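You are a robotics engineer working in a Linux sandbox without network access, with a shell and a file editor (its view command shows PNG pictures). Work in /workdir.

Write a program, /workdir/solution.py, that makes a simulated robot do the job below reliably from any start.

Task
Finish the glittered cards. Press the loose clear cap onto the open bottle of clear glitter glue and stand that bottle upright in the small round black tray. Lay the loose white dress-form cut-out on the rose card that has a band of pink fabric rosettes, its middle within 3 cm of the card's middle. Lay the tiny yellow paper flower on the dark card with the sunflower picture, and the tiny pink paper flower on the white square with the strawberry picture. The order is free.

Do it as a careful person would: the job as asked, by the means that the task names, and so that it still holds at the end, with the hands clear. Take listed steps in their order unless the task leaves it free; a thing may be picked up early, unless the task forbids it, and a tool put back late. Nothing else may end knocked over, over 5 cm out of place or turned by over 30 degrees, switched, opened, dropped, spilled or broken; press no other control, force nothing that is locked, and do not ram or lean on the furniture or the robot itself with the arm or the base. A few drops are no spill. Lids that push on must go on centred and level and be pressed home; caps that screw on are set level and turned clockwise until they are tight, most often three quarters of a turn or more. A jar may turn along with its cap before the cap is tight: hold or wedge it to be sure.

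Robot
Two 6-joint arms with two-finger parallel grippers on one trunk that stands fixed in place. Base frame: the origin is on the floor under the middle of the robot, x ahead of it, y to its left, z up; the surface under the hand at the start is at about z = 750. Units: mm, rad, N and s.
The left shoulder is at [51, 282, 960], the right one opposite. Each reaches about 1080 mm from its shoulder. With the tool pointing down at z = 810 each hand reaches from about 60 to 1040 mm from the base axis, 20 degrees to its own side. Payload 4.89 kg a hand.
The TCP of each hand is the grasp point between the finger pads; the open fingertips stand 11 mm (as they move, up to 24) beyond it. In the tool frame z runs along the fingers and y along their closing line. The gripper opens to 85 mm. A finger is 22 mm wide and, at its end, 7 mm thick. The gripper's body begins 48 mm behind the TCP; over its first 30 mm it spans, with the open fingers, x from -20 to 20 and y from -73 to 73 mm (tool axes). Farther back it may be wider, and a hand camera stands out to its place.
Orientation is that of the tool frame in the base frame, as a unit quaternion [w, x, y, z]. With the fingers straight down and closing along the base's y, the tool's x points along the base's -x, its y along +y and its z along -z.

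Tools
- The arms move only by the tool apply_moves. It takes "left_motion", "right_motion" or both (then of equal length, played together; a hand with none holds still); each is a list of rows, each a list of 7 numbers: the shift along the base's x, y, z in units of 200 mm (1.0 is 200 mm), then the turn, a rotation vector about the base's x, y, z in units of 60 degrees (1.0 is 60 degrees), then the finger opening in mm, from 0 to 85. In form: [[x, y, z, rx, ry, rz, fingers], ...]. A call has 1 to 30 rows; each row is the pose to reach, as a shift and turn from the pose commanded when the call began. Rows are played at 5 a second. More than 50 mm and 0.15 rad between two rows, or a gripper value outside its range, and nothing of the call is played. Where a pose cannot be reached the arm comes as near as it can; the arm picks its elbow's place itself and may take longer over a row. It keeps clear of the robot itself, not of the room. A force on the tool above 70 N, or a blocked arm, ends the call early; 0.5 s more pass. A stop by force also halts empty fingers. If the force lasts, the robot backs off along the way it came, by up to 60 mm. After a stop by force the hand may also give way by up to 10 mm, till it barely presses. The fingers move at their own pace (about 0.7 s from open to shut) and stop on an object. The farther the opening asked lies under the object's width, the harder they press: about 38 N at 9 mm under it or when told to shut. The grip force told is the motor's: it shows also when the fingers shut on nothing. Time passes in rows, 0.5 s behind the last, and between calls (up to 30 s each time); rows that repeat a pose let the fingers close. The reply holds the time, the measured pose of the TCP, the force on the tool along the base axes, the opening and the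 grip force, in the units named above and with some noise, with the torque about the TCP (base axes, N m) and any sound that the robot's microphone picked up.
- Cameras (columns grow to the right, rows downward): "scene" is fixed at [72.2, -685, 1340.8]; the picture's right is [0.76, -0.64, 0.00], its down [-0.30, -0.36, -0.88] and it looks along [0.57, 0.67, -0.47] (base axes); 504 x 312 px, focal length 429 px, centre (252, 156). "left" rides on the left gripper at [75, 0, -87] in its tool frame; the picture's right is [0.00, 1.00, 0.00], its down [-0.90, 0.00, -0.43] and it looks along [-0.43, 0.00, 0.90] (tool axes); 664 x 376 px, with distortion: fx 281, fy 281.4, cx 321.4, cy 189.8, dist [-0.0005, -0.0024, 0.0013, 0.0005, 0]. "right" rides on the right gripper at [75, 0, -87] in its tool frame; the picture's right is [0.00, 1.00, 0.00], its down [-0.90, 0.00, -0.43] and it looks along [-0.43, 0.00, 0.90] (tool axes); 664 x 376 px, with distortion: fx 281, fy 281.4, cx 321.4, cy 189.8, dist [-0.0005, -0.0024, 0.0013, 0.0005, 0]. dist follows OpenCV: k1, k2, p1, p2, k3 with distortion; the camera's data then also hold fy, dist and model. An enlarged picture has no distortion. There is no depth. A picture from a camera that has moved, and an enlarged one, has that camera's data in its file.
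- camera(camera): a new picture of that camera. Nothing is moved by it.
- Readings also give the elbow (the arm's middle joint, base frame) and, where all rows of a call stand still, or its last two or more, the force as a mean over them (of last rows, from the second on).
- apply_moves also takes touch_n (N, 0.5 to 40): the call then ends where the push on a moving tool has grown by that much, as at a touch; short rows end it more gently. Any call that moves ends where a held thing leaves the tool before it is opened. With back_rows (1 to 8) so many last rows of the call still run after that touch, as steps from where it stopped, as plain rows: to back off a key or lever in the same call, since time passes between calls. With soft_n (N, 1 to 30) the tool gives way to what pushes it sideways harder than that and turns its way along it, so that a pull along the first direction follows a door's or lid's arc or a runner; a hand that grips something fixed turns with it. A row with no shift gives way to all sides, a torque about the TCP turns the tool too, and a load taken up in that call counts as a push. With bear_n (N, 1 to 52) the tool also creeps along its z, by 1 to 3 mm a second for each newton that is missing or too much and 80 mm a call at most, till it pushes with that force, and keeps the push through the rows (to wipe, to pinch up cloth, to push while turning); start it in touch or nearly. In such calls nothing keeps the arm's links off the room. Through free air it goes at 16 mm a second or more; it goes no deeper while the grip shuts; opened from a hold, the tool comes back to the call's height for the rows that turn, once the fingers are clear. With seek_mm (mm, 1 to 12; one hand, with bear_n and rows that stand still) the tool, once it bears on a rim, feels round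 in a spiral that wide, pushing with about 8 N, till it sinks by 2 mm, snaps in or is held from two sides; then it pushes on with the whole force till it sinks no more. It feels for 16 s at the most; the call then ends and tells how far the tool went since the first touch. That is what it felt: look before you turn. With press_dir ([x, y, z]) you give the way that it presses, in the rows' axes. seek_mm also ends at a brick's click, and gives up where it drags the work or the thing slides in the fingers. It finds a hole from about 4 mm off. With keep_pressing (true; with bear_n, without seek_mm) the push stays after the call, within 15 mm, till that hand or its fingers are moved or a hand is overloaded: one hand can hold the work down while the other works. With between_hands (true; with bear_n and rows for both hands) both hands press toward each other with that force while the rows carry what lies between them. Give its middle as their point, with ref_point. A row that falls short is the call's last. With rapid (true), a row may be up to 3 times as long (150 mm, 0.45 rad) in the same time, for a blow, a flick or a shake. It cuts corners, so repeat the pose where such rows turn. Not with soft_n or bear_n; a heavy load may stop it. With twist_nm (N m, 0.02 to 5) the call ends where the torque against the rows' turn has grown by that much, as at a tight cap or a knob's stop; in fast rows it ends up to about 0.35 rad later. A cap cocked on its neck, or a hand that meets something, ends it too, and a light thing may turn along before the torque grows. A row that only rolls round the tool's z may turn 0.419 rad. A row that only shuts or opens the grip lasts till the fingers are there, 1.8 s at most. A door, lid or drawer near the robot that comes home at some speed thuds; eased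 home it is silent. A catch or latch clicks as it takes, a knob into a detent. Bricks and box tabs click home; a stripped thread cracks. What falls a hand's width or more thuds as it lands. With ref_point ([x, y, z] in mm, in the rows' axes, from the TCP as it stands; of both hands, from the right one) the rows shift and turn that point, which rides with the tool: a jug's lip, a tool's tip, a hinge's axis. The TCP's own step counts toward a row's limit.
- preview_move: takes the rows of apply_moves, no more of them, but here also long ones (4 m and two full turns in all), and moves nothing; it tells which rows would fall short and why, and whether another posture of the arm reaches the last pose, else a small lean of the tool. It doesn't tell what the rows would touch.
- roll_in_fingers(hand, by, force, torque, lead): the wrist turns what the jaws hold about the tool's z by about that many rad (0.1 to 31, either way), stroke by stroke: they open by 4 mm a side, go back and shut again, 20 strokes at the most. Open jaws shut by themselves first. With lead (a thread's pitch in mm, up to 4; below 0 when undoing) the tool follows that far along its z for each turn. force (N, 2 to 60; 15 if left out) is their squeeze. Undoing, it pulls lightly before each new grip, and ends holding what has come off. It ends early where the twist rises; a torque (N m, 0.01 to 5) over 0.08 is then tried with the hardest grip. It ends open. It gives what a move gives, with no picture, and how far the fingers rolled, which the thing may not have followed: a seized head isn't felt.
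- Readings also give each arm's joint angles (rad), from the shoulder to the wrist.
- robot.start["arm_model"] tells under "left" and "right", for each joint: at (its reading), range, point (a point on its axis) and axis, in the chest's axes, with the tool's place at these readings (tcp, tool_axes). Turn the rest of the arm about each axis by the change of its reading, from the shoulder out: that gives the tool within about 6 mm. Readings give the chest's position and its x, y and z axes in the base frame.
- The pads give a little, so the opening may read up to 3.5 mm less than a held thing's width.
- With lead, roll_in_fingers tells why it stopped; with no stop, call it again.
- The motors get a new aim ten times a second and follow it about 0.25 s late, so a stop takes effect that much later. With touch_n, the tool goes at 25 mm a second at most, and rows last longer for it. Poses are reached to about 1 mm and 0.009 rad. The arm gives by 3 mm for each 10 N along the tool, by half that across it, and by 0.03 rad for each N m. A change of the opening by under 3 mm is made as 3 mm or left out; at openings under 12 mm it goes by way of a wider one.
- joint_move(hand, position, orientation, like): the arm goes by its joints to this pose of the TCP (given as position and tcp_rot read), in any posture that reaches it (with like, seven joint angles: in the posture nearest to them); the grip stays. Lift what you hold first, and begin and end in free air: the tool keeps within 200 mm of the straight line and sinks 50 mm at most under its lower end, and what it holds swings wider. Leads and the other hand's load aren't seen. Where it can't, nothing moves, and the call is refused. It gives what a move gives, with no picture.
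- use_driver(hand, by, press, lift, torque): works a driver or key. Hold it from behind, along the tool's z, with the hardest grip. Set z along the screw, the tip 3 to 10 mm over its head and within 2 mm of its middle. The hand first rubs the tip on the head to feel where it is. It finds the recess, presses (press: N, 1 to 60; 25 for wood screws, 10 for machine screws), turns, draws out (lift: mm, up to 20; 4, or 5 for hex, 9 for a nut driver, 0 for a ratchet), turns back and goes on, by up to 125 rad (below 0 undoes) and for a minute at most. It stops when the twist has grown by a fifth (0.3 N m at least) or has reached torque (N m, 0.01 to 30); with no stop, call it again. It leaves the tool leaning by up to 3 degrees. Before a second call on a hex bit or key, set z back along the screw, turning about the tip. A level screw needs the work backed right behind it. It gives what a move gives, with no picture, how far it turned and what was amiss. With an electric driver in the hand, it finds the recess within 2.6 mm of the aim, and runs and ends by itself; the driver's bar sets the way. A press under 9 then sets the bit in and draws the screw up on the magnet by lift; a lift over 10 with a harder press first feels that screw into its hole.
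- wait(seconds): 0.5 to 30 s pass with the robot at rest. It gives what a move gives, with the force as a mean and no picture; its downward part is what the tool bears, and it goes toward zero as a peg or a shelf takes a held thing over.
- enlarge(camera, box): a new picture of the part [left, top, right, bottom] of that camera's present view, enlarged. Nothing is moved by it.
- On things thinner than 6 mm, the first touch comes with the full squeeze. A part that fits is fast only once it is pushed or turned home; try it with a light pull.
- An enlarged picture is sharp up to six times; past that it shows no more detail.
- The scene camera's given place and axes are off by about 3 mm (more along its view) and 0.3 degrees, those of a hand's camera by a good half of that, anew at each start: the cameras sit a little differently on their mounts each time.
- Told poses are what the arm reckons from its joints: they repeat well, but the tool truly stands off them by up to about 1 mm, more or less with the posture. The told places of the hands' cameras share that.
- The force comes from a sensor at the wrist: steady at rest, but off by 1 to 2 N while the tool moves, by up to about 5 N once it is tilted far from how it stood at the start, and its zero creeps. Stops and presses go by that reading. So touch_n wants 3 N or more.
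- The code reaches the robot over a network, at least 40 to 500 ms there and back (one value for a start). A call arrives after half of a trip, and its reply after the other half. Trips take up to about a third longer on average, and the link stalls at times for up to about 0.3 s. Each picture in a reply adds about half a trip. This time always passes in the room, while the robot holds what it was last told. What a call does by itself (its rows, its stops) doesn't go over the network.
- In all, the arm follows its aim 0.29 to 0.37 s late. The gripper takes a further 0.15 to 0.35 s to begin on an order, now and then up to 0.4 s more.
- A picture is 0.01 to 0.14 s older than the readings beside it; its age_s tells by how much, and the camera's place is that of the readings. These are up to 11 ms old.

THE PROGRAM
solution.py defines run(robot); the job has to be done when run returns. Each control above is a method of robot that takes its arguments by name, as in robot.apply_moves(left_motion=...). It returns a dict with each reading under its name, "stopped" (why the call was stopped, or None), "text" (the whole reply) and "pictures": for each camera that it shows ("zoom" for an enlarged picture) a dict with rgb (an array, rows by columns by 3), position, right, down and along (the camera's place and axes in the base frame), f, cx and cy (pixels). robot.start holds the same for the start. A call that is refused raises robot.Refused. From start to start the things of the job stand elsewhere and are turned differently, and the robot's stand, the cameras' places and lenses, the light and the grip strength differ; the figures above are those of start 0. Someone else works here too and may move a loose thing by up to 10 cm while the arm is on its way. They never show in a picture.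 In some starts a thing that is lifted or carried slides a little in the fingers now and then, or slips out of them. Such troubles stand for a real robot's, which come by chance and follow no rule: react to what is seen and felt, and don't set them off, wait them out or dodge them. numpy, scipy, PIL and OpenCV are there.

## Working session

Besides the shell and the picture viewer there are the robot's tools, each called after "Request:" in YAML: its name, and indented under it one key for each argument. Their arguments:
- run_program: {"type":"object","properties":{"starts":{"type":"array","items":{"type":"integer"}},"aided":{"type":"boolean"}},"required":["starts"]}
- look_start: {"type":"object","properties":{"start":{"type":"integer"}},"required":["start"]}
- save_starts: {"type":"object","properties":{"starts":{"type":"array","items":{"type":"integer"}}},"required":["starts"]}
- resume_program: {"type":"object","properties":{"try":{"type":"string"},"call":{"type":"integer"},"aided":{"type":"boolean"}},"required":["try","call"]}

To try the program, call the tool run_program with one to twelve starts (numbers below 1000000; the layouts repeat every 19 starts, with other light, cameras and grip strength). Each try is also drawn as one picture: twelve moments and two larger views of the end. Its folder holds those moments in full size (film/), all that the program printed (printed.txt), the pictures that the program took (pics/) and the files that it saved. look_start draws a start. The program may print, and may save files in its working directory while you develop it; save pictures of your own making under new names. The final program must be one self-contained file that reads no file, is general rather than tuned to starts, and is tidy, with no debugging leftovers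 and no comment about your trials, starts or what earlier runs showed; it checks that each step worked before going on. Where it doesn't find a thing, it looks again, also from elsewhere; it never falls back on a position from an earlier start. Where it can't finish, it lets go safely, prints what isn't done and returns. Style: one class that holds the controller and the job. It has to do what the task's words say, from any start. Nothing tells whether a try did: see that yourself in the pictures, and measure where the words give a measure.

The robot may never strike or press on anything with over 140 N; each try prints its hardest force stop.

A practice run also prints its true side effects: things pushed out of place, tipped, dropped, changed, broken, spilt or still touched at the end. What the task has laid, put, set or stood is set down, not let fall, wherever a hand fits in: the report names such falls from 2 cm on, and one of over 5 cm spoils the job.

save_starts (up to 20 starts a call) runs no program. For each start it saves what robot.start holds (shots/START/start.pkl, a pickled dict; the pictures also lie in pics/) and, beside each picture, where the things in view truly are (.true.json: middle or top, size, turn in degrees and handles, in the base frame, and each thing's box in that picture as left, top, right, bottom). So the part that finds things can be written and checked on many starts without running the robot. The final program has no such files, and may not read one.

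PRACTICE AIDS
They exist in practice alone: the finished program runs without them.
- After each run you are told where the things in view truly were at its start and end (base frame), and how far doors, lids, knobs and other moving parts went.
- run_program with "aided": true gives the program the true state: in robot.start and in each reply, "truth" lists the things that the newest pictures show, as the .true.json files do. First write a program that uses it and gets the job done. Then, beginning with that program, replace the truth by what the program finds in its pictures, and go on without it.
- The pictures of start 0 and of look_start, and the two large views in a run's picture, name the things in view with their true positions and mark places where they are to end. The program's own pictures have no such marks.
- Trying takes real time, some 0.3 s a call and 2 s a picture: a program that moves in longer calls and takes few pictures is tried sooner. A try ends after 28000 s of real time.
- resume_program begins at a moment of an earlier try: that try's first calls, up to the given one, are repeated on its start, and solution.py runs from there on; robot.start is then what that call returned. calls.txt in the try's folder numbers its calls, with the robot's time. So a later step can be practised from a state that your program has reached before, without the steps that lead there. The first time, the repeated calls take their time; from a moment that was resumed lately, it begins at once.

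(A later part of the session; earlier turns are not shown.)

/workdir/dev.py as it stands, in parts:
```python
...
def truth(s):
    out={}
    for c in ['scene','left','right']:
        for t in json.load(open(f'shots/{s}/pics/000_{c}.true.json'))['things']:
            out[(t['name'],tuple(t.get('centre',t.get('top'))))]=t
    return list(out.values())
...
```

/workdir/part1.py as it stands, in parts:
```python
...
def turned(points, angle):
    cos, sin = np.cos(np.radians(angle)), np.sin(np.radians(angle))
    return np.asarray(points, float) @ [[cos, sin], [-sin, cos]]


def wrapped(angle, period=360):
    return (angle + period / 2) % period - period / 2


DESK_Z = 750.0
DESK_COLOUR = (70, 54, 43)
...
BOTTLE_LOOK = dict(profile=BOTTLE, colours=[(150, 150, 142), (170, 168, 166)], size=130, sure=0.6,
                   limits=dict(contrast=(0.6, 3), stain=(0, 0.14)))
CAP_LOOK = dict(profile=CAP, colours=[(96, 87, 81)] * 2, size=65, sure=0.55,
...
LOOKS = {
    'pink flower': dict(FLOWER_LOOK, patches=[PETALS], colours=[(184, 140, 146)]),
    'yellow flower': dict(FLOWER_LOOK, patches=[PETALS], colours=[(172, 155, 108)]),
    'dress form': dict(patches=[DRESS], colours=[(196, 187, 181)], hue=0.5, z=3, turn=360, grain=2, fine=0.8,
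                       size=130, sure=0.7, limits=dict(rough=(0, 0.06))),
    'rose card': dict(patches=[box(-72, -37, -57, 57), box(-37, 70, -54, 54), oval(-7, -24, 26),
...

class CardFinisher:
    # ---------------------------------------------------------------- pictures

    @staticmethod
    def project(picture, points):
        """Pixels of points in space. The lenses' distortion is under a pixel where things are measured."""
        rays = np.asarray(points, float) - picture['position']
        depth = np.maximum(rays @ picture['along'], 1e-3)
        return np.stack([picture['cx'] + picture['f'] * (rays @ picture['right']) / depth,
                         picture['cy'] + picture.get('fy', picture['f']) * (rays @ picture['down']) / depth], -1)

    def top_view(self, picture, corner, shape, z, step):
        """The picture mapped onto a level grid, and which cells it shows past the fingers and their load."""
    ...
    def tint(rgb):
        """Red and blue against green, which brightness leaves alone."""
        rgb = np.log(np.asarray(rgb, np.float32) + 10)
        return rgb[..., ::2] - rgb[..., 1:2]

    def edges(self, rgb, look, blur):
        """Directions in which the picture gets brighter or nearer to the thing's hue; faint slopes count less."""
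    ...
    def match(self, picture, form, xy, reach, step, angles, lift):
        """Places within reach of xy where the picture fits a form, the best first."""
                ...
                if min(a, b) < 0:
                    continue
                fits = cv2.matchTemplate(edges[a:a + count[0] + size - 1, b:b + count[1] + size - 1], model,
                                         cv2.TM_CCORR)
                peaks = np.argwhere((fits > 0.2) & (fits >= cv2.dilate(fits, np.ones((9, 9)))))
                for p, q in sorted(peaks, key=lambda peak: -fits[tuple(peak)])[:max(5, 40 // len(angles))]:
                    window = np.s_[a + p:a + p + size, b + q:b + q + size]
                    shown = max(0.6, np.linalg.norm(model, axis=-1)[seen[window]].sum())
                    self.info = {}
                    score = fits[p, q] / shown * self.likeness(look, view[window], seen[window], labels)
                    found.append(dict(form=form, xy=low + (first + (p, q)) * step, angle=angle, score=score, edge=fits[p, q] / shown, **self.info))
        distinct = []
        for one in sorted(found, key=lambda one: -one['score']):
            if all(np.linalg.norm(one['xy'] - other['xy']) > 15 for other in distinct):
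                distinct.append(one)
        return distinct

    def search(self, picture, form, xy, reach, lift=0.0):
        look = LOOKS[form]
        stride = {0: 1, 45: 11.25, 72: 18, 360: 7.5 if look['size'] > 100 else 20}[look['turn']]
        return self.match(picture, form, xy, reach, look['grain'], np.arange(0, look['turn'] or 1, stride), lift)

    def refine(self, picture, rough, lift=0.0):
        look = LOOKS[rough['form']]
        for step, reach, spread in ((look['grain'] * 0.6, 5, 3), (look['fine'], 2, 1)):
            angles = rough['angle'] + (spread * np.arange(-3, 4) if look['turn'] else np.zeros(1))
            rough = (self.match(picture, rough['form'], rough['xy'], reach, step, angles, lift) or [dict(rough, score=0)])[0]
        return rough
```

```bash
cd /workdir && python3 - <<'E'
s=open('part1.py').read()
s=s.replace("stain=(0, 0.14)","stain=(0, 0.1)")
open('part1.py','w').write(s)
import re
head=s[:s.index('class CardFinisher')].rstrip()+'\n'
pics=s[s.index('    # ---------------------------------------------------------------- pictures'):]
pics=re.sub(r"        self\.info = dict\(values.*\n","",pics)
pics=pics.replace("                    self.info = {}\n","").replace(", edge=fits[p, q] / shown, **self.info","")
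pics=pics.replace("""            rough = (self.match(picture, rough['form'], rough['xy'], reach, step, angles, lift) or [dict(rough, score=0)])[0]
""","""            found = self.match(picture, rough['form'], rough['xy'], reach, step, angles, lift)
            rough = found[0] if found else dict(rough, score=0.0)
""")
mid='''
# How each thing is gripped: the jaws' opening and closing, the widths that count as a hold, the fingertips' height
# over the ground, and how far along the thing from its middle.
FLOWER_GRIP = dict(opening=36, closing=10, width=(15, 24), tips=1, along=0)
GRIPS = {
    'pink flower': FLOWER_GRIP,
    'yellow flower': FLOWER_GRIP,
    'dress form': dict(opening=45, closing=16, width=(18, 31), tips=1, along=10),
    'bottle': dict(opening=50, closing=14, width=(22, 28), tips=22, along=0),
    'lying bottle': dict(opening=50, closing=14, width=(22, 28), tips=4, along=-12),
    'cap': dict(opening=30, closing=3, width=(11.5, 16), tips=3, along=0),
    'lying cap': dict(opening=30, closing=3, width=(11, 16), tips=1, along=-5),
}

# Where each thing goes: its base, the spot in the base's own frame, and how far from the base's middle it may end.
GOALS = {
    'bottle': dict(base='tray', spot=(0, 0), within=25),
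    'dress form': dict(base='rose card', spot=(8, -13), within=26),
    'yellow flower': dict(base='sunflower card', spot=(0, 0), within=30),
    'pink flower': dict(base='strawberry square', spot=(0, 0), within=22),
}
# The radius of each base and the height of its surface over the desk.
BASES = {'tray': (42, 7), 'rose card': (70, 11), 'sunflower card': (56, 2), 'strawberry square': (40, 1)}
THINGS = ['cap', *GOALS, *BASES]

SIDES = {'left': 1, 'right': -1}
REACH = 905          # of a hand that points down, from its arm's first axis
CRUISE_Z = 875       # the fingertips pass over bottles, the wrist under a desk lamp
SURVEY_Z = 1020
FINGER = 24          # the fingertips beyond the TCP, with the jaws at most half open
CARRY_HEIGHT = 35    # of a load over the desk
NOZZLE = 82          # the open bottle's height
CAP_SEAT = 65        # the height of the seated cap's mouth over the bottle's foot
TRIES = 4


class CardFinisher:
    """Finds things with the hand cameras, moves them with guarded motions, and checks each result.

    A step that goes wrong raises RuntimeError; the hands are then cleared and the step begins again with a new look.
    """

    def __init__(self, robot):
        self.robot = robot
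        self.readings = robot.start
        self.aim = {hand: np.zeros(2) for hand in SIDES}
        self.opening = {hand: 85 for hand in SIDES}
        self.load = {hand: None for hand in SIDES}
        self.bias = {}
        self.mount = {}
        for hand in SIDES:
            position, rotation = self.pose(hand)
            picture = robot.start['pictures'][hand]
            axes = {key: rotation.inv().apply(picture[key]) for key in ('right', 'down', 'along')}
            self.mount[hand] = dict(picture, position=rotation.inv().apply(picture['position'] - position), **axes)
        self.places = {}
        self.doubted = []
        self.cap_may_be_on = False
        self.done = set()

    # ---------------------------------------------------------------- motion

    def pose(self, hand):
        w, x, y, z = self.readings[f'{hand}_tcp_rot']
        return np.array(self.readings[f'{hand}_position']), Rotation.from_quat([x, y, z, w])

    @staticmethod
    def attitude(yaw, pitch):
        """The tool's rotation: fingers down, tilted back by pitch, then turned about the vertical by yaw."""
        return Rotation.from_euler('yz', [180 + pitch, yaw], degrees=True)

    def arm_axis(self, hand):
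        return np.add(self.robot.start['arm_model'][hand]['point'][0], self.robot.start['chest position'])[:2]

    def spare_reach(self, hand, *points):
        return min(REACH - np.linalg.norm(point - self.arm_axis(hand)) for point in points)

    def holds(self, hand):
        low, high = self.load[hand]['width']
        return low <= self.readings[f'{hand}_finger_gap'] <= high and self.readings[f'{hand}_grasp_force'] > 5

    def play(self, hand, rows, **options):
        """Play rows of (shift, rotation vector). True if a touch that was asked for ended them."""
        motion = [[*map(float, shift / 200), *map(float, np.degrees(turn) / 60), self.opening[hand]]
                  for shift, turn in rows]
        self.readings = self.robot.apply_moves(**{f'{hand}_motion': motion}, **options)
        stopped = self.readings['stopped'] or ''
        if self.load[hand] and ('left the tool' in stopped or not self.holds(hand)):
            name, self.load[hand] = self.load[hand]['name'], None
            raise RuntimeError(f'the {name} slipped out of the fingers')
        if stopped and not ('touch_n' in options and 'as was asked' in stopped):
            raise RuntimeError(f'the {hand} hand was stopped: {stopped}')
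        return bool(stopped)

    def move(self, hand, position, yaw=None, pitch=0, speed=200, **options):
        """Move the TCP in a straight line. True if a touch ended the move."""
        aim = self.aim[hand] if yaw is None else np.array([yaw, pitch], float)
        while True:
            start, rotation = self.pose(hand)
            shift, swing = position - start, aim - self.aim[hand]
            count = int(max(np.linalg.norm(shift) * 5 / speed, np.linalg.norm(swing) / 5.5)) + 1
            shares = np.arange(1, min(count, 30) + 1) / count
            aims = self.aim[hand] + np.outer(shares, swing)
            rows = [(shift * share, (self.attitude(*angles) * rotation.inv()).as_rotvec())
                    for share, angles in zip(shares, aims)]
            try:
                if self.play(hand, rows, **options):
                    return True
            finally:
                fingers, _, tool_z = self.pose(hand)[1].as_matrix().T[[1, 0, 2]]
                reached = np.degrees(np.arctan2(-fingers[0], fingers[1]))
                self.aim[hand] = np.array([reached, np.degrees(np.arcsin(-tool_z[:2] @ turned((1, 0), reached)))])
            if np.linalg.norm(start + rows[-1][0] - self.pose(hand)[0]) > 12 or abs(self.aim[hand] - aims[-1]).max() > 5:
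                raise RuntimeError(f'the {hand} hand cannot reach {np.round(position)}')
            self.aim[hand] = aims[-1]
            if count <= 30:
                return False

    def move_z(self, hand, z, **options):
        return self.move(hand, np.array([*self.pose(hand)[0][:2], z]), **options)

    def stay(self, hand, rows, **options):
        self.play(hand, [(np.zeros(3), np.zeros(3))] * rows, **options)

    def set_jaws(self, hand, opening):
        self.opening[hand] = opening
        self.stay(hand, 3)

    def feel_down(self, hand, xy, z, beyond=12):
        """Go down until something is touched, slowly from shortly over z on. The TCP's height there, or None."""
        for goal, speed in ((z + 8, 24), (z - beyond, 7)):
            if goal < self.pose(hand)[0][2] and self.move(hand, np.array([*xy, goal]), speed=speed, touch_n=3):
                return self.pose(hand)[0][2]
        return None

    def park(self, hand):
        spot = np.array([280, 620 * SIDES[hand], 980])
        position = self.pose(hand)[0]
        if np.linalg.norm(spot - position) < 20:
            return
        if position[2] < CRUISE_Z - 5:
            self.move_z(hand, CRUISE_Z)
        if position[0] > 560 and position[2] < CRUISE_Z + 20:
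            self.move(hand, np.array([500, position[1], CRUISE_Z]), yaw=0)
        self.move(hand, spot, yaw=0)

    def cruise(self, hand, xy, yaw):
        """Bring a hand over xy, or as near as it reaches, with the other hand out of its way."""
        self.park('left' if hand == 'right' else 'right')
        position = self.pose(hand)[0]
        if position[2] > CRUISE_Z + 20:
            self.move(hand, np.array([400, np.clip(position[1], -300, 300), CRUISE_Z]), yaw=0)
        elif position[2] < CRUISE_Z - 5:
            self.move_z(hand, CRUISE_Z, speed=100)
        out = xy - self.arm_axis(hand)
        xy = self.arm_axis(hand) + out * min(1, REACH / np.linalg.norm(out))
        self.move(hand, np.array([*xy, CRUISE_Z]), yaw, speed=120 if self.load[hand] else 200)

'''
tail='''
    # ---------------------------------------------------------------- finding things

    def look(self, hand, point=None, size=None):
        """A picture from a hand's camera: all of its view, or about size mm round a point."""
        position, rotation = self.pose(hand)
        if point is None:
            picture = self.robot.camera(camera=hand)['pictures'][hand]
        else:
            camera = dict(self.mount[hand], position=position + rotation.apply(self.mount[hand]['position']),
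                          **{key: rotation.apply(self.mount[hand][key]) for key in ('right', 'down', 'along')})
            frame = np.array(camera['rgb'].shape[1::-1])
            share = np.clip(size * camera['f'] / ((point - camera['position']) @ camera['along']) / frame[1], 1 / 6, 0.9)
            corner = np.clip(self.project(camera, point) - share * frame / 2, 0, (1 - share) * frame)
            window = [int(value) for value in (*corner, *(corner + share * frame))]
            picture = self.robot.enlarge(camera=hand, box=window)['pictures']['zoom']
        return dict(picture, gap=self.readings[f'{hand}_finger_gap'], load=self.load[hand] and self.load[hand]['name'])

    def ground(self, name, xy):
        """The height over the desk of what a thing at xy rests on."""
        heights = [height for base, (radius, height) in BASES.items() if name not in BASES and base in self.places
                   and np.linalg.norm(xy - self.places[base]['xy']) < radius]
        return max(heights, default=0)

    def is_card_trimming(self, found):
        """Whether a match is only part of the rose card, which has pink blossoms and a dress form of its own."""
        if 'rose card' not in self.places or found['form'] not in ('dress form', 'pink flower', 'yellow flower'):
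            return False
        card = self.places['rose card']
        along, across = turned(found['xy'] - card['xy'], -card['angle'])
        if found['form'] == 'dress form':
            return np.hypot(along - 4, across - 24) < 14 and abs(wrapped(found['angle'] - card['angle'], 180)) < 15
        return abs(along) < 75 and abs(across) < 60 and found['score'] < 0.85

    def candidates(self, picture, name, xy, reach, lift=0.0):
        """Matches of a thing in any of its forms, the best first."""
        found = [one for form in LOOKS if form in (name, f'lying {name}')
                 for one in self.search(picture, form, xy, reach, lift) if not self.is_card_trimming(one)]
        return sorted(found, key=lambda one: -one['score'])

    def survey(self, name):
        """Look over the desk from several sides until a thing is found, and note whatever else is missing."""
        for hand in SIDES:
            self.park(hand)
        for near, aside in ((340, 0), (420, 90), (290, -90)):
            best = {}
            for x, pitch, ahead in ((near, 0, 150), (near + 220 if near < 340 else 560, -20, 270)):
                for hand, side in SIDES.items():
                    self.opening[hand] = 85
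                    self.move(hand, np.array([x, aside + 230 * side, SURVEY_Z]), 0, pitch)
                    picture = self.look(hand)
                    for thing in set(THINGS) - set(self.places):
                        for one in self.candidates(picture, thing, picture['position'][:2] + (ahead, 0), (240, 400)):
                            doubts = sum(other == thing and np.linalg.norm(xy - one['xy']) < 25
                                         for other, xy in self.doubted)
                            rank = one['score'] * 0.8 ** doubts
                            if rank > max(LOOKS[one['form']]['sure'], best.get(thing, (0,))[0]):
                                best[thing] = rank, one
            self.places.update({thing: one for thing, (_, one) in best.items()})
            if name in self.places:
                return
        raise RuntimeError(f'the {name} was not found')

    def place_of(self, name):
        if name not in self.places:
            self.survey(name)
        return self.places[name]['xy']

    def measure(self, hand, name, xy, doubt=1.0):
        """A close look for a thing at about xy. doubt under 1 lets a weaker match count."""
        lift = self.ground(name, xy)
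        picture = self.look(hand, np.array([*xy, DESK_Z + lift + LOOKS[name]['z']]), LOOKS[name]['size'])
        found = [self.refine(picture, rough, lift) for rough in self.candidates(picture, name, xy, 22, lift)[:2]]
        best = max(found, key=lambda one: one['score'], default=None)
        if best is None or best['score'] < doubt * LOOKS[name]['sure']:
            return None
        return dict(best, xy=best['xy'] - turned(self.bias.get(hand, (0, 0)), self.aim[hand][0]))

    def inspect(self, hand, name, yaw=0):
        """Hover over a thing and measure it; if it has been moved, look round and follow it."""
        for _ in range(TRIES):
            xy = self.places[name]['xy']
            self.cruise(hand, xy + turned((20, 0), yaw), yaw)
            found = self.measure(hand, name, xy)
            if found and np.linalg.norm(found['xy'] - xy) < 10:
                self.places[name] = found
                return found
            found = found or next(iter(self.candidates(self.look(hand), name, xy, 150)), None)
            if not found or found['score'] < LOOKS[name]['sure']:
                break
            self.places[name] = found
        self.doubted.append((name, self.places.pop(name)['xy']))
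        raise RuntimeError(f'the {name} is not where it was seen')

    def calibrate(self, hand, name):
        """Measure a thing with the hand turned two ways; the difference tells how the camera sits off its place."""
        for _ in range(TRIES):
            if hand in self.bias:
                return
            first, second = (self.inspect(hand, name, yaw)['xy'] for yaw in (-50, 50))
            bias = np.linalg.solve((turned(np.eye(2), -50) - turned(np.eye(2), 50)).T, first - second)
            if np.linalg.norm(bias) < 7:
                self.bias[hand] = bias

    def free_spot(self, hand, name):
        """Bare desk near a thing that both hands reach, with room for a tilted hand beside the standing bottle."""
        xy = self.places[name]['xy']
        self.cruise(hand, np.array([450, np.clip(xy[1], -120, 120)]), 0)
        self.move_z(hand, SURVEY_Z)
        step, corner = 4, np.array([300, -340])
        view, seen = self.top_view(self.look(hand), corner, (90, 171), DESK_Z, step)
        points = corner + step * np.stack(np.mgrid[:90, :171], -1)
        distance = np.linalg.norm(points - xy, axis=-1)
        plain = np.linalg.norm(self.edges(view, {}, 1.0), axis=-1) < 0.8
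        brown = np.linalg.norm(self.tint(cv2.GaussianBlur(view, (0, 0), 1)) - self.tint(DESK_COLOUR), axis=-1) < 0.2
        bare = seen & plain & brown | (distance < 0.45 * LOOKS[name]['size'])
        room = step * cv2.distanceTransform(bare.astype(np.uint8), cv2.DIST_L2, 5)
        cost = distance + 20 * np.maximum(0, 60 - room)
        cost += 1000 * ((abs(points[..., 0] - 470) > 90) | (abs(points[..., 1]) > 260))
        if name != 'bottle' and 'bottle' in self.places:
            cost += 20 * np.maximum(0, 120 - abs(points[..., 1] - self.places['bottle']['xy'][1]))
        return points[np.unravel_index(cost.argmin(), cost.shape)].astype(float)

    # ---------------------------------------------------------------- handling things

    def jaw_yaw(self, name):
        """The yaw for gripping a thing: across a long one, else where the jaws keep clear of its neighbours."""
        found = self.places[name]
        if LOOKS[found['form']]['turn'] == 360:
            return wrapped(found['angle']) if abs(wrapped(found['angle'])) < 105 else wrapped(found['angle'], 180)

        def room(yaw):
            gaps = [30]
            for other in set(GRIPS) & set(self.places) - {name}:
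                ahead, aside = abs(turned(self.places[other]['xy'] - found['xy'], -yaw))
                half = (30, 85) if other == 'bottle' else (20, 40)
                gaps.append(max(ahead - half[0], aside - half[1]))
            return min(gaps) - abs(yaw) / 100

        return max(range(-90, 91, 15), key=room)

    def close_on(self, hand, form):
        """Shut the jaws and note what they hold. False if that is not as wide as the thing."""
        self.set_jaws(hand, GRIPS[form]['closing'])
        position = self.pose(hand)[0]
        self.load[hand] = dict(name=form.replace('lying ', ''), width=GRIPS[form]['width'], origin=position[:2],
                               hang=position[2] - DESK_Z - self.ground(form, position[:2]))
        if not self.holds(hand):
            self.load[hand] = None
        return bool(self.load[hand])

    def pick(self, hand, name):
        """Grip a thing from above, after a fresh look at it."""
        self.opening[hand] = 85
        found = self.inspect(hand, name, np.clip(self.jaw_yaw(name), -90, 90))
        grip = GRIPS[found['form']]
        xy = found['xy'] + turned((grip['along'], 0), found['angle'])
        if self.spare_reach(hand, xy) < 0:
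            raise RuntimeError(f'the {name} is out of reach for the {hand} hand')
        self.opening[hand] = grip['opening']
        self.cruise(hand, xy, self.jaw_yaw(name))
        floor = DESK_Z + self.ground(name, xy) + FINGER
        if found['form'] == 'bottle':
            if self.move(hand, np.array([*xy, floor + grip['tips']]), speed=24, touch_n=4):
                raise RuntimeError('the fingers met something on their way round the bottle')
        else:
            touch = self.feel_down(hand, xy, floor)
            if touch is None or touch > floor + 20:
                raise RuntimeError(f'the fingers did not get down beside the {name}')
            self.move(hand, np.array([*xy, touch + grip['tips']]))
        if not self.close_on(hand, found['form']):
            raise RuntimeError(f'the jaws missed the {name}')
        self.load[hand]['offset'] = turned(found['xy'] - xy, -self.aim[hand][0])
        return found

    def carry(self, hand, xy, yaw):
        """Take the load to xy, low over the desk unless the standing bottle is near the way."""
        load, start = self.load[hand], self.pose(hand)[0]
        xy = xy - turned(load['offset'], yaw)
        z = max(DESK_Z + load['hang'] + CARRY_HEIGHT, start[2])
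        if load['name'] != 'bottle' and 'bottle' in self.places:
            way = np.linspace(start[:2], xy, 50)
            if np.linalg.norm(way - self.places['bottle']['xy'], axis=1).min() < 100:
                z = CRUISE_Z
        if z > start[2] + 1:
            self.move_z(hand, z, speed=50)
        self.move(hand, np.array([*xy, z]), yaw, speed=100)

    def release(self, hand, opening):
        self.load[hand] = None
        self.set_jaws(hand, opening)

    def set_down(self, hand):
        """Lower the load until it rests, let go and rise."""
        load, xy = self.load[hand], self.pose(hand)[0][:2]
        if self.feel_down(hand, xy, DESK_Z + self.ground(load['name'], xy) + load['hang'], beyond=20) is None:
            raise RuntimeError(f"the {load['name']} found nothing to rest on")
        self.release(hand, self.readings[f'{hand}_finger_gap'] + 12)
        self.move_z(hand, self.pose(hand)[0][2] + 20, speed=40)
        self.move_z(hand, CRUISE_Z, speed=100)

    def shift(self, hand, name, xy, angle=None):
        """Move a thing to a spot on the desk, turned as near to angle as the wrist allows."""
        found = self.pick(hand, name)
        turn = 0 if angle is None else wrapped(angle - found['angle'])
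        turn = np.clip(self.aim[hand][0] + turn, -90, 90) - self.aim[hand][0]
        self.carry(hand, xy, self.aim[hand][0] + turn)
        self.set_down(hand)
        self.places[name] = dict(found, xy=xy, angle=found['angle'] + turn)

    def hand_for(self, *names):
        """The hand that best reaches all these things; the first is passed across if neither hand does."""
        points = [self.place_of(name) for name in names]
        hand = max(SIDES, key=lambda side: self.spare_reach(side, *points))
        if self.spare_reach(hand, *points) < 0:
            if len(names) == 1:
                raise RuntimeError(f'the {names[0]} is out of reach')
            hand, helper = self.hand_for(*names[1:]), self.hand_for(names[0])
            self.shift(helper, names[0], self.free_spot(helper, names[0]))
        return hand

    def tip_up(self, hand, name):
        """Grip a lying bottle or cap with the hand leaning over its tip, swing it upright and stand it down."""
        found = self.inspect(hand, name, wrapped(self.places[name]['angle']))
        grip, yaw = GRIPS[found['form']], wrapped(found['angle'])
        lean, hang = 55, 42 if name == 'bottle' else 22.5
        length = LOOKS[name]['profile'][-1][0]
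        xy = found['xy'] + turned((hang - length / 2, 0), yaw)
        floor = DESK_Z + FINGER * np.cos(np.radians(lean)) + 11 * np.sin(np.radians(lean))
        self.opening[hand] = grip['opening']
        self.move(hand, np.array([*xy, floor + 60]), yaw, lean)
        touch = self.feel_down(hand, xy, floor)
        if touch is None or touch > floor + 6:
            raise RuntimeError(f'the fingers did not get down beside the {name}')
        self.move(hand, np.array([*xy, touch + 1]))
        if not self.close_on(hand, found['form']):
            raise RuntimeError(f'the jaws missed the {name}')
        self.load[hand]['hang'] = hang
        self.move_z(hand, DESK_Z + hang + 25, speed=50)
        self.move(hand, np.array([*xy, DESK_Z + hang + 25]), yaw, lean - 90)
        self.set_down(hand)
        self.places[name] = dict(found, form=name, xy=xy - turned((17 - LOOKS[found['form']]['z'], 0), yaw))

    def stand_up(self, name):
        """See that the bottle or the cap stands upright."""
        for _ in range(TRIES):
            hand = self.hand_for(name)
            found = self.inspect(hand, name)
            if found['form'] == name:
                return
            spot = self.free_spot(hand, name)
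            if np.linalg.norm(spot - found['xy']) > 30 or abs(wrapped(found['angle'])) > 20:
                self.shift(hand, name, spot, angle=0)
            else:
                self.tip_up(hand, name)
        raise RuntimeError(f'the {name} would not stand')

    # ---------------------------------------------------------------- the job

    def offer_cap(self):
        """Lower the cap onto the bottle's nozzle. Gives the hand that holds it there."""
        self.stand_up('cap')
        hand = self.hand_for('cap', 'bottle')
        self.calibrate(hand, 'bottle')
        self.pick(hand, 'cap')
        yaw = self.aim[hand][0]
        bottle = self.inspect(hand, 'bottle', yaw)
        if bottle['form'] != 'bottle' or self.spare_reach(hand, bottle['xy']) < 0:
            raise RuntimeError('the bottle is not ready for the cap')
        self.cruise(hand, bottle['xy'], yaw)
        self.cap_may_be_on = True
        seat = DESK_Z + self.ground('bottle', bottle['xy']) + CAP_SEAT + self.load[hand]['hang']
        touch = self.feel_down(hand, bottle['xy'], seat + NOZZLE - CAP_SEAT, beyond=25)
        if touch is None or touch > seat + 10:
            self.bias.pop(hand, None)
            raise RuntimeError('the cap missed the nozzle')
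        return hand

    def regrip_cap(self):
        """Feel for a cap on the nozzle. Gives the hand that then holds it, or None."""
        hand = self.hand_for('bottle')
        self.calibrate(hand, 'bottle')
        xy = self.inspect(hand, 'bottle')['xy']
        self.opening[hand] = 40
        self.cruise(hand, xy, 0)
        z = DESK_Z + self.ground('bottle', xy) + CAP_SEAT + 4 + FINGER
        if not self.move(hand, np.array([*xy, z]), speed=24, touch_n=3) and self.close_on(hand, 'cap'):
            return hand
        self.release(hand, 40)
        self.move_z(hand, CRUISE_Z)
        self.cap_may_be_on = False
        return None

    def cap_bottle(self):
        """Press the cap home on the bottle."""
        self.stand_up('bottle')
        hand = self.cap_may_be_on and self.regrip_cap() or self.offer_cap()
        for force in (24, 36):
            self.stay(hand, 8, bear_n=force)
            if 'snap' in self.readings['text']:
                self.done.add('cap')
                break
        self.move_z(hand, self.pose(hand)[0][2] + 0.3 * self.readings[f'{hand}_contact_force'][2], speed=20, slack=True)
        self.release(hand, 36)
        self.move_z(hand, CRUISE_Z, speed=50)
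        self.places['cap'] = self.places['bottle']
        if 'cap' not in self.done:
            raise RuntimeError('the cap did not snap home')

    def is_in_place(self, name):
        """Look whether a thing rests on its base, and stands if it is the bottle."""
        goal = GOALS[name]
        hand = self.hand_for(goal['base'])
        self.opening[hand] = 85
        base = self.inspect(hand, goal['base'])
        found = self.measure(hand, name, self.places[name]['xy'], doubt=0.6)
        if not found:
            del self.places[name]
            return False
        self.places[name] = found
        return found['form'] == name and np.linalg.norm(found['xy'] - base['xy']) < goal['within']

    def deliver(self, name):
        """Take a thing to its base and set it down there."""
        goal = GOALS[name]
        if np.linalg.norm(self.place_of(name) - self.place_of(goal['base'])) < goal['within'] and self.is_in_place(name):
            self.done.add(name)
            return
        if name == 'bottle':
            self.stand_up(name)
        hand = self.hand_for(name, goal['base'])
        base = self.inspect(hand, goal['base'])
        found = self.pick(hand, name)
        if found['form'] != name:
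            raise RuntimeError(f'the {name} has fallen over')
        yaw = wrapped(base['angle'], 180) if name == 'dress form' else 0
        for _ in range(TRIES):
            spot = base['xy'] + turned(goal['spot'], base['angle'])
            self.carry(hand, spot, yaw)
            seen = self.measure(hand, goal['base'], base['xy'], doubt=0.7)
            if seen and np.linalg.norm(seen['xy'] - base['xy']) < 8:
                break
            base = self.inspect(hand, goal['base'])
        self.places[name] = dict(found, xy=spot, angle=yaw)
        self.set_down(hand)
        if not self.is_in_place(name):
            raise RuntimeError(f"the {name} is not seen on the {goal['base']}")
        self.done.add(name)

    def clear_hands(self):
        """After a mishap: put a load back where it came from, open the jaws and rise."""
        for hand in SIDES:
            try:
                if self.load[hand]:
                    self.cruise(hand, self.load[hand]['origin'], self.aim[hand][0])
                    self.set_down(hand)
            except (RuntimeError, self.robot.Refused) as trouble:
                print(f'While putting a load back, {trouble}.')
            if self.pose(hand)[0][2] < CRUISE_Z - 5:
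                self.release(hand, max(50, self.opening[hand]))
                self.move_z(hand, CRUISE_Z, speed=60)

    def attempt(self, step, *arguments):
        for _ in range(TRIES):
            try:
                return step(*arguments)
            except (RuntimeError, self.robot.Refused) as trouble:
                print(f'Starting a step again: {trouble}.')
                self.clear_hands()

    def work(self):
        for _ in range(2):
            if 'cap' not in self.done:
                self.attempt(self.cap_bottle)
            for name in GOALS:
                if name not in self.done and (name != 'bottle' or 'cap' in self.done):
                    self.attempt(self.deliver, name)
        for hand in SIDES:
            self.park(hand)
        for name in ('cap', *GOALS):
            if name not in self.done:
                print(f"Not done: the {name} is not on the {GOALS[name]['base'] if name in GOALS else 'bottle'}.")


def run(robot):
    CardFinisher(robot).work()
'''
tail=tail.replace(", speed=20, slack=True)",", speed=20)")
open('main.py','w').write(head+mid+pics.rstrip()+'\n'+tail)
E
cat > debug.txt <<'E'


import traceback, time
class Debug(CardFinisher):
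    def __init__(self, robot):
        self.f = open('log.txt', 'w'); self.n = 0; self.truth = {}
        super().__init__(robot)
        self.note(robot.start)
    def log(self, *a):
        print('%6.1f' % self.readings['clock'], *a, file=self.f, flush=True)
    def note(self, r):
        out = []
        for t in r.get('truth') or []:
            c = t.get('centre', t.get('top'))
            if t['name'] in ('glitter glue bottle', 'glitter glue cap', 'paper flower', 'chipboard dress form', 'paint tray', 'sunflower card') or 'straw' in t['name'] or 'rose card' in t['name']:
                key = (t['name'], tuple(c), t.get('tilt'))
                if key not in self.truth:
                    self.truth[key] = 1; out.append('%s %s %s %s' % (t['name'][-10:], [int(v) for v in c], t.get('turn'), t.get('tilt')))
        if out: self.log('   TRUE', '; '.join(out))
    def play(self, hand, rows, **o):
        try:
            return super().play(hand, rows, **o)
        finally:
            r = self.readings
            self.log(hand[0], len(rows), o or '', r[hand + '_position'], np.round(self.aim[hand]).tolist(), 'F', r[hand + '_contact_force'], 'gap', r[hand + '_finger_gap'], r[hand + '_grasp_force'], (r['stopped'] or '')[:70], [l for l in r['text'].split('\n') if l.startswith('heard')] or '')
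            self.note(r)
    def look(self, hand, point=None, size=None):
        p = super().look(hand, point, size)
        self.n += 1; self.log('look', self.n, hand, size or '', p['gap'], p['load'])
        return p
    def s(self, f): return f and '%s %s %.0f %.2f' % (f['form'], np.round(f['xy'], 1).tolist(), f['angle'], f['score'])
    def refine(self, *a):
        f = super().refine(*a); self.log('   refine', self.s(f)); return f
    def measure(self, hand, name, xy, **k):
        f = super().measure(hand, name, xy, **k); self.log('   MEASURE', name, np.round(xy).tolist(), '->', self.s(f)); return f
    def survey(self, name):
        try: super().survey(name)
        finally: self.log('SURVEY', name, [self.s(f) for f in self.places.values()])
    def calibrate(self, *a):
        super().calibrate(*a); self.log('BIAS', self.bias)
    def free_spot(self, *a):
        f = super().free_spot(*a); self.log('SPOT', f); return f
    def clear_hands(self):
        self.log('TROUBLE', traceback.format_exc().strip().split('\n')[-1]); super().clear_hands()
    def deliver(self, name):
        self.log('DELIVER', name); super().deliver(name)
def run(robot):
    Debug(robot).work()
E
cat main.py debug.txt > solution.py; python3 -c "
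import solution,pickle
class R: start=pickle.load(open('shots/0/start.pkl','rb'))
c=solution.CardFinisher(R);print(c.mount['left']['position'],c.mount['left']['along'],c.arm_axis('left'),c.attitude(0,0).as_quat(),c.attitude(30,-20).as_matrix().round(2))
import json;print(json.load(open('shots/0/pics/000_scene.true.json'))['things'][:2], {t['name'] for t in json.load(open('shots/0/pics/000_scene.true.json'))['things']})"; wc -l main.py
```

```text
[ 75.2010496    0.44959895 -87.8       ] [-4.30701339e-01 -2.38598661e-04  9.02500000e-01] [ 60.  420.1] [0.000000e+00 1.000000e+00 0.000000e+00 6.123234e-17] [[-0.81 -0.5   0.3 ]
 [-0.47  0.87  0.17]
 [-0.34  0.   -0.94]]
[{'name': 'glitter glue bottle', 'centre': [467.0, -156.0, 791.0], 'size': [25.0, 25.0, 82.0], 'yaw': -171.0, 'tilt': 0, 'foot_top_z': [750.0, 832.0], 'box': [227, 226, 240, 263]}, {'name': 'paint tray', 'top': [884.0, 167.0, 757.0], 'size': [68.0, 68.0], 'yaw': -90.0}] {'cream rosette', 'paper pad', 'rose card', 'old card front', 'chipboard dress form', 'sunflower card', 'punch ram', 'paper flower', 'strawberry card topper', 'blush rosette', 'punch lever', 'glitter glue bottle', 'card kit pack', 'paint tray', 'chiffon rosette'}
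756 main.py
```

```bash
cd /workdir && sed -i "s/t.get('turn')/t.get('yaw')/" debug.txt && cat main.py debug.txt > solution.py
```

```text
(no output)
```

Request:
run_program:
  starts: [0,9]
  aided: true

```text
start 0: the program ran to its end; ended at 376 s after 213 calls; force stops 0; side effects: none; picture: runs/007_start0/film.png
truly, at the start (base frame, mm): glitter glue bottle middle [467.0, -156.0, 791.0], turned -171.0 degrees; paint tray top [884.0, 167.0, 757.0], turned -90.0 degrees; chipboard dress form middle [538.0, 80.0, 752.0], turned -90.0 degrees; rose card middle [825.0, 28.0, 758.0], turned -74.0 degrees; paper flower middle [580.0, -20.0, 753.0], turned -90.0 degrees; sunflower card middle [758.0, -99.0, 751.0], turned -92.0 degrees; paper flower middle [480.0, -20.0, 753.0], turned -90.0 degrees; strawberry card topper middle [876.0, -184.0, 750.0], turned -100.0 degrees; paper pad middle [664.0, 246.0, 752.0], turned -110.0 degrees; card kit pack middle [712.0, 271.0, 756.0], turned -110.0 degrees; punch lever middle [718.0, 425.0, 806.0], turned to -0.0 degrees (shut 0.0, open 20.0); cream rosette middle [786.0, 273.0, 767.0]; blush rosette middle [822.0, 240.0, 786.0]; old card front middle [705.0, -415.0, 750.0], turned -94.0 degrees; chiffon rosette middle [608.0, -331.0, 755.0]; punch ram middle [715.0, 425.0, 786.0], slid to -0.0 (shut 0.0, open 16.0)
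truly, at the end (base frame, mm): glitter glue bottle middle [465.0, -153.0, 791.0], turned -169.0 degrees; paint tray top [884.0, 167.0, 757.0], turned -90.0 degrees; chipboard dress form middle [838.0, 17.0, 763.0], turned -74.0 degrees; rose card middle [825.0, 28.0, 758.0], turned -74.0 degrees; paper flower middle [758.0, -102.0, 755.0], turned -22.0 degrees; sunflower card middle [758.0, -99.0, 751.0], turned -92.0 degrees; paper flower middle [876.0, -185.0, 753.0], turned -90.0 degrees; strawberry card topper middle [876.0, -185.0, 750.0], turned -100.0 degrees; chiffon ribbon middle [612.0, -598.0, 750.0], its own corners [[584.0, -486.0, 750.0], [584.0, -708.0, 751.0], [634.0, -711.0, 750.0], [634.0, -488.0, 750.0]], 100% lying open; felt wiper middle [625.0, -770.0, 765.0], turned -80.0 degrees; bead tub middle [630.0, 790.0, 778.0], turned -90.0 degrees
truly, parts that move: punch lever turns from 0 (shut) to 20 (open) degrees: -0 at the start, -0 to -0 on the way, -0 at the end; punch ram slides from 0 (shut) to 16 (open) mm: -0 at the start, -0 to -0 on the way, -0 at the end; control key slides from 0 (shut) to 3 (open) mm: -0 at the start, -0 to -0 on the way, -0 at the end; fn key slides from 0 (shut) to 3 (open) mm: -0 at the start, -0 to -0 on the way, -0 at the end; shift key slides from 0 (shut) to 3 (open) mm: -0 at the start, -0 to -0 on the way, -0 at the end; front flap turns from 0 (shut) to 175 (open) degrees: -0 at the start, -0 to -0 on the way, -0 at the end; opt key slides from 0 (shut) to 3 (open) mm: -0 at the start, -0 to -0 on the way, -0 at the end; menu key slides from 0 (shut) to 3 (open) mm: -0 at the start, -0 to -0 on the way, -0 at the end
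Starting a step again: the tray is not where it was seen.
Starting a step again: the tray is not where it was seen.
Starting a step again: the tray is not where it was seen.
Starting a step again: the right hand cannot reach [ 280 -620  980].
Starting a step again: the right hand cannot reach [ 280 -620  980].
Starting a step again: the right hand cannot reach [ 280 -620  980].
Starting a step again: the right hand cannot reach [ 280 -620  980].
Starting a step again: the right hand cannot reach [ 280 -620  980].
Starting a step again: the yellow flower slipped out of the fingers.
Starting a step again: the tray is out of reach.
Starting a step again: the tray is out of reach.
Starting a step again: the tray is out of reach.
Starting a step again: the tray is out of reach.
Not done: the bottle is not on the tray.

start 9: the program crashed; ended at 416 s after 238 calls; force stops 0; side effects: none; picture: runs/007_start9/film.png
truly, at the start (base frame, mm): glitter glue bottle middle [459.0, 133.0, 791.0], turned -54.0 degrees; paint tray top [834.0, 267.0, 757.0], turned -90.0 degrees; chipboard dress form middle [488.0, 180.0, 752.0], turned -90.0 degrees; rose card middle [776.0, 128.0, 758.0], turned -74.0 degrees; paper flower middle [530.0, 80.0, 753.0], turned -90.0 degrees; sunflower card middle [708.0, 1.0, 751.0], turned -92.0 degrees; paper flower middle [430.0, 80.0, 753.0], turned -90.0 degrees; strawberry card topper middle [826.0, -84.0, 750.0], turned -100.0 degrees; chiffon rosette middle [566.0, -170.0, 755.0]; chiffon rosette middle [558.0, -231.0, 755.0]; glitter glue cap middle [450.0, -100.0, 760.0], turned -90.0 degrees; old card front middle [655.0, -315.0, 750.0], turned -94.0 degrees; coloured pencil middle [728.0, -221.0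, 753.0], turned -168.0 degrees; punch lever middle [668.0, 525.0, 806.0], turned to -0.0 degrees (shut 0.0, open 20.0); blush rosette middle [772.0, 340.0, 786.0]; card kit pack middle [662.0, 371.0, 756.0], turned -110.0 degrees
truly, at the end (base frame, mm): glitter glue bottle middle [459.0, 133.0, 791.0], turned -53.0 degrees; paint tray top [834.0, 267.0, 757.0], turned -90.0 degrees; chipboard dress form middle [784.0, 109.0, 762.0], turned -70.0 degrees; paper flower middle [707.0, -3.0, 755.0], turned -90.0 degrees; sunflower card middle [708.0, 1.0, 751.0], turned -92.0 degrees; paper flower middle [826.0, -85.0, 753.0], turned -136.0 degrees; strawberry card topper middle [826.0, -84.0, 750.0], turned -100.0 degrees; glitter glue cap middle [459.0, 133.0, 826.0], turned -90.0 degrees; felt wiper middle [575.0, -670.0, 765.0], turned -80.0 degrees; chiffon ribbon middle [562.0, -498.0, 750.0], its own corners [[534.0, -386.0, 750.0], [534.0, -608.0, 751.0], [584.0, -611.0, 750.0], [584.0, -388.0, 750.0]], 100% lying open; crumpled paper scrap middle [619.0, -600.0, 761.0]; paper pad middle [614.0, 346.0, 752.0], turned -110.0 degrees; rubber stamp middle [670.0, -655.0, 763.0], turned -82.0 degrees; card kit pack middle [662.0, 371.0, 756.0], turned -110.0 degrees
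truly, parts that move: punch lever turns from 0 (shut) to 20 (open) degrees: -0 at the start, -0 to -0 on the way, -0 at the end; front flap turns from 0 (shut) to 175 (open) degrees: -0 at the start, -0 to -0 on the way, -0 at the end; punch ram slides from 0 (shut) to 16 (open) mm: -0 at the start, -0 to -0 on the way, -0 at the end; control key slides from 0 (shut) to 3 (open) mm: -0 at the start, -0 to -0 on the way, -0 at the end; fn key slides from 0 (shut) to 3 (open) mm: -0 at the start, -0 to -0 on the way, -0 at the end; shift key slides from 0 (shut) to 3 (open) mm: -0 at the start, -0 to -0 on the way, -0 at the end; scale tare key slides from 0 (shut) to 1 (open) mm: -0 at the start, -0 to -0 on the way, -0 at the end; space key slides from 0 (shut) to 3 (open) mm: -0 at the start, -0 to -0 on the way, -0 at the end
Starting a step again: the tray is not where it was seen.
Starting a step again: the tray is not where it was seen.
Starting a step again: the tray is not where it was seen.
Starting a step again: the tray is not where it was seen.
Starting a step again: the dress form slipped out of the fingers.
Starting a step again: the tray is not where it was seen.
Starting a step again: the left hand cannot reach [ 175. -218.  875.].
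Starting a step again: the left hand cannot reach [ 175. -218.  875.].
Starting a step again: the left hand cannot reach [ 175. -218.  875.].
Traceback (most recent call last):
  File "solution.py", line 804, in run
    Debug(robot).work()
    ~~~~~~~~~~~~~~~~~^^
  File "solution.py", line 749, in work
    self.park(hand)
    ~~~~~~~~~^^^^^^
  File "solution.py", line 219, in park
    self.move(hand, spot, yaw=0)
    ~~~~~~~~~^^^^^^^^^^^^^^^^^^^
  File "solution.py", line 188, in move
    raise RuntimeError(f'the {hand} hand cannot reach {np.round(position)}')
RuntimeError: the left hand cannot reach [280 620 980]
```

```bash
cd /workdir && cut -c1-330 runs/007_start0/log.txt | grep -v "TRUE\|look" | head -90 | cut -c1-300
```

```text
   3.5 l 14  [280.2, 619.5, 979.8] [0.0, 0.0] F [0.2, -0.4, 0.4] gap 85.1 0.1  
   6.5 r 11  [280.1, -619.4, 979.5] [0.0, 0.0] F [0.6, -0.1, -0.4] gap 85.1 0.1  
   9.3 l 10  [339.2, 231.1, 1019.4] [0.0, 0.0] F [0.1, 0.3, 0.2] gap 85.1 0.0  
  19.5 r 10  [339.3, -230.1, 1020.6] [0.0, 0.0] F [0.0, -0.2, 0.0] gap 85.1 0.1  
  29.2 l 6  [559.5, 230.2, 1020.1] [0.0, 0.0] F [-0.5, -0.3, -0.1] gap 85.1 0.0  
  39.6 r 6  [560.8, -230.3, 1020.1] [0.0, 0.0] F [-0.4, -0.5, -0.4] gap 85.1 0.1  
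  39.6 SURVEY bottle ['pink flower [477.4, -19.5] 54 0.96', 'bottle [464.8, -152.7] 0 0.94', 'dress form [539.0, 86.3] 0 0.97', 'cap [500.0, -196.7] 0 0.86', 'rose card [820.0, 30.3] 15 0.83', 'sunflower card [758.0, -98.6] 0 0.78', 'yellow flower [581.4, -17.4] 54 0.98', 'tray [876.5, 167.3] 34 0.5
  51.1 l 13  [280.1, 619.6, 980.2] [0.0, -20.0] F [0.0, -0.2, 0.2] gap 85.1 0.1  
  53.1 r 6  [399.2, -229.9, 874.7] [0.0, -20.0] F [0.3, 0.1, -0.3] gap 85.1 0.0  
  54.7 r 3  [485.3, -153.0, 874.7] [0.0, 0.0] F [0.0, 0.2, -0.5] gap 85.1 0.3  
  54.7    refine bottle [465.7, -153.9] 0 0.92
  54.7    refine lying bottle [469.2, -154.7] 6 0.21
  54.7    MEASURE bottle [465.0, -153.0] -> bottle [465.7, -153.9] 0 0.92
  56.3 r 2  [520.2, -196.4, 876.0] [0.0, 0.0] F [0.0, 0.5, 0.0] gap 85.1 0.0  
  56.3    refine cap [498.8, -198.2] 0 0.63
  56.3    refine lying cap [500.9, -195.2] 41 0.33
  56.3    MEASURE cap [500.0, -197.0] -> cap [498.8, -198.2] 0 0.63
  59.4 r 10  [478.7, -168.9, 874.7] [0.0, 0.0] F [0.3, 0.1, -0.1] gap 85.1 0.1  
  59.4    refine bottle [467.8, -153.0] 0 0.92
  59.4    refine lying bottle [486.1, -175.7] 308 0.32
  59.4    MEASURE bottle [466.0, -154.0] -> bottle [467.8, -153.0] 0 0.92
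  64.4 r 19  [480.6, -138.1, 874.5] [-50.0, 0.0] F [0.1, 0.2, -0.3] gap 85.1 0.1  
  64.4    refine bottle [463.9, -156.3] 0 0.92
  64.4    refine lying bottle [470.8, -145.4] 236 0.26
  64.4    MEASURE bottle [468.0, -153.0] -> bottle [463.9, -156.3] 0 0.92
  64.4 BIAS {'right': array([-2.15392203,  2.54554421])}
  69.3 r 18  [513.0, -212.4, 875.0] [50.0, 0.0] F [-0.1, 0.7, -0.4] gap 85.1 0.1  
  69.3    refine cap [501.4, -197.4] 0 0.67
  69.3    refine lying cap [503.1, -200.0] 306 0.38
  69.3    MEASURE cap [499.0, -198.0] -> cap [501.1, -200.7] 0 0.67
  71.2 r 1  [501.1, -201.0, 874.9] [-45.0, 0.0] F [0.2, 0.2, -0.2] gap 30.0 0.1  
  76.0 r 20 {'touch_n': 3} [501.0, -200.5, 782.1] [-45.0, 0.0] F [0.1, 0.3, 0.0] gap 30.0 0.1  
  78.4 r 15 {'touch_n': 3} [500.9, -200.3, 773.5] [-45.0, 0.0] F [0.1, 0.3, 0.5] gap 30.0 0.0 stopped in row 9 (right hand): the force on the tool changed by as muc 
  79.3 r 1  [501.0, -200.4, 776.6] [-45.0, 0.0] F [-0.2, 0.3, -0.2] gap 30.0 0.1  
  81.3 r 3  [501.1, -200.3, 776.6] [-45.0, 0.0] F [-0.1, 0.2, -0.3] gap 12.9 34.9  
  83.1 r 5  [500.9, -201.1, 874.8] [-45.0, 0.0] F [0.1, 0.4, -0.5] gap 12.9 33.4  
  84.2 r 2  [478.3, -170.4, 875.0] [-45.0, 0.0] F [0.0, 0.1, 0.2] gap 12.3 33.8  
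  84.2    refine bottle [467.8, -153.0] 0 0.92
  84.2    refine lying bottle [476.1, -161.7] 135 0.31
  84.2    MEASURE bottle [464.0, -156.0] -> bottle [467.5, -156.3] 0 0.92
  85.6 r 1  [467.4, -156.3, 874.9] [-45.0, 0.0] F [-0.1, 0.2, -0.3] gap 12.0 32.1  
  86.8 r 2 {'touch_n': 3} [467.4, -156.3, 867.2] [-45.0, 0.0] F [0.2, 0.0, -0.2] gap 12.0 31.6  
  91.5 r 25 {'touch_n': 3} [467.3, -156.0, 843.2] [-45.0, 0.0] F [-0.2, 0.2, 0.8] gap 12.0 31.9 stopped in row 21 (right hand): the force on the tool changed by as mu 
  93.9 r 8 {'bear_n': 24} [469.1, -155.7, 841.5] [-45.0, 0.0] F [-2.2, 0.1, 22.8] gap 12.0 31.8  ['heard: snap']
  95.0 r 2  [468.3, -156.2, 841.6] [-45.0, 0.0] F [0.2, 0.6, 6.1] gap 12.0 32.1  
  97.2 r 3  [468.4, -156.3, 841.8] [-45.0, 0.0] F [0.3, 0.3, 0.1] gap 36.1 0.1  
  98.8 r 4  [467.6, -155.7, 872.3] [-45.0, 0.0] F [0.4, 0.6, -0.3] gap 36.1 0.0  
  98.8 DELIVER bottle
 101.3 r 9  [487.5, -156.7, 875.3] [-45.0, 0.0] F [-0.5, 0.2, 0.1] gap 36.1 0.1  
 101.3    refine bottle [463.3, -150.6] 0 0.90
 101.3    refine lying bottle [469.9, -149.7] 16 0.27
 101.3    MEASURE bottle [468.0, -156.0] -> bottle [465.5, -153.2] 0 0.90
 105.1 r 13  [280.2, -619.5, 979.2] [0.0, 0.0] F [-0.1, 0.3, -0.7] gap 36.1 0.1  
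 107.7 l 9  [399.6, 299.6, 874.4] [0.0, 0.0] F [0.1, -0.1, 0.2] gap 85.1 0.1  
 111.1 l 13  [896.9, 167.6, 875.0] [0.0, 0.0] F [-0.1, -0.3, 0.4] gap 85.1 0.1  
 111.1    refine tray [893.0, 195.8] 12 0.18
 111.1    refine tray [881.5, 167.3] 12 0.15
 111.1    MEASURE tray [876.0, 167.0] -> None
 111.1 TROUBLE RuntimeError: the tray is not where it was seen
 111.1 DELIVER bottle
 114.2 l 10  [499.5, 167.7, 875.5] [0.0, 0.0] F [0.2, -0.4, 0.4] gap 85.1 0.0  
 117.6 l 13  [280.5, 619.9, 979.8] [0.0, 0.0] F [0.4, -0.2, 0.2] gap 85.1 0.0  
 120.4 l 10  [339.5, 229.9, 1020.6] [0.0, 0.0] F [-0.2, 0.1, 0.1] gap 85.1 0.1  
 123.3 r 10  [339.8, -230.5, 1020.4] [0.0, 0.0] F [0.2, 0.0, -0.3] gap 85.1 0.1  
 125.5 l 6  [560.0, 230.6, 1019.5] [0.0, 0.0] F [-0.6, -0.3, -0.1] gap 85.1 0.1  
 127.6 r 6  [559.6, -230.6, 1019.6] [0.0, 0.0] F [-0.3, -0.3, -0.4] gap 85.1 0.0  
 127.6 SURVEY tray ['pink flower [477.4, -19.5] 54 0.96', 'bottle [465.5, -153.2] 0 0.90', 'dress form [539.0, 86.3] 0 0.97', 'bottle [467.5, -156.3] 0 0.92', 'rose card [820.0, 30.3] 15 0.83', 'sunflower card [758.0, -98.6] 0 0.78', 'yellow flower [581.4, -17.4] 54 0.98', 'strawberry square [873.5,
 131.2 l 13  [279.7, 618.5, 979.8] [0.0, -20.0] F [0.0, -0.6, 0.5] gap 85.1 0.1  
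 133.1 r 6  [400.0, -230.4, 875.0] [0.0, -20.0] F [0.2, 0.4, -0.3] gap 85.1 0.0  
 134.5 r 3  [485.6, -152.9, 875.3] [0.0, 0.0] F [-0.1, 0.1, -0.3] gap 85.1 0.0  
 134.5    refine bottle [463.4, -150.5] 0 0.90
 134.5    refine lying bottle [470.5, -150.6] 13 0.25
 134.5    MEASURE bottle [465.0, -153.0] -> bottle [465.5, -153.0] 0 0.90
 138.5 r 14  [279.5, -620.1, 980.0] [0.0, 0.0] F [0.7, 0.2, -0.3] gap 85.1 0.0  
 141.1 l 9  [399.6, 299.7, 875.5] [0.0, 0.0] F [0.2, -0.1, 0.1] gap 85.1 0.1  
 144.4 l 13  [899.7, 166.7, 874.7] [0.0, 0.0] F [-0.2, -0.3, 0.1] gap 85.1 0.0  
 144.4    refine tray [905.1, 194.7] 20 0.13
 144.4    refine tray [880.6, 167.7] 12 0.08
 144.4    MEASURE tray [880.0, 166.0] -> None
 144.4 TROUBLE RuntimeError: the tray is not where it was seen
 144.4 DELIVER bottle
 147.7 l 10  [499.8, 167.1, 874.9] [0.0, 0.0] F [0.3, -0.5, 0.1] gap 85.1 0.0  
 151.1 l 13  [280.0, 619.6, 979.9] [0.0, 0.0] F [-0.1, -0.1, 0.4] gap 85.1 0.1  
 153.8 l 10  [340.3, 229.8, 1020.2] [0.0, 0.0] F [0.2, -0.2, 0.2] gap 85.1 0.1  
 156.8 r 10  [340.1, -229.5, 1019.7] [0.0, 0.0] F [-0.4, -0.2, -0.5] gap 85.1 0.1  
 158.9 l 6  [559.2, 230.4, 1019.7] [0.0, 0.0] F [-0.2, -0.3, 0.1] gap 85.1 0.0  
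 161.1 r 6  [559.4, -229.9, 1020.5] [0.0, 0.0] F [-0.5, -0.3, -0.4] gap 85.1 0.1  
 163.0 l 5  [420.2, 319.4, 1019.9] [0.0, -20.0] F [0.1, -0.3, 0.1] gap 85.1 0.1  
 165.0 r 5  [419.8, -140.7, 1020.0] [0.0, -20.0] F [0.0, 0.2, -0.4] gap 85.1 0.0  
 166.7 l 4  [559.5, 319.9, 1020.2] [0.0, 0.0] F [-0.5, -0.2, -0.2] gap 85.1 0.0  
```

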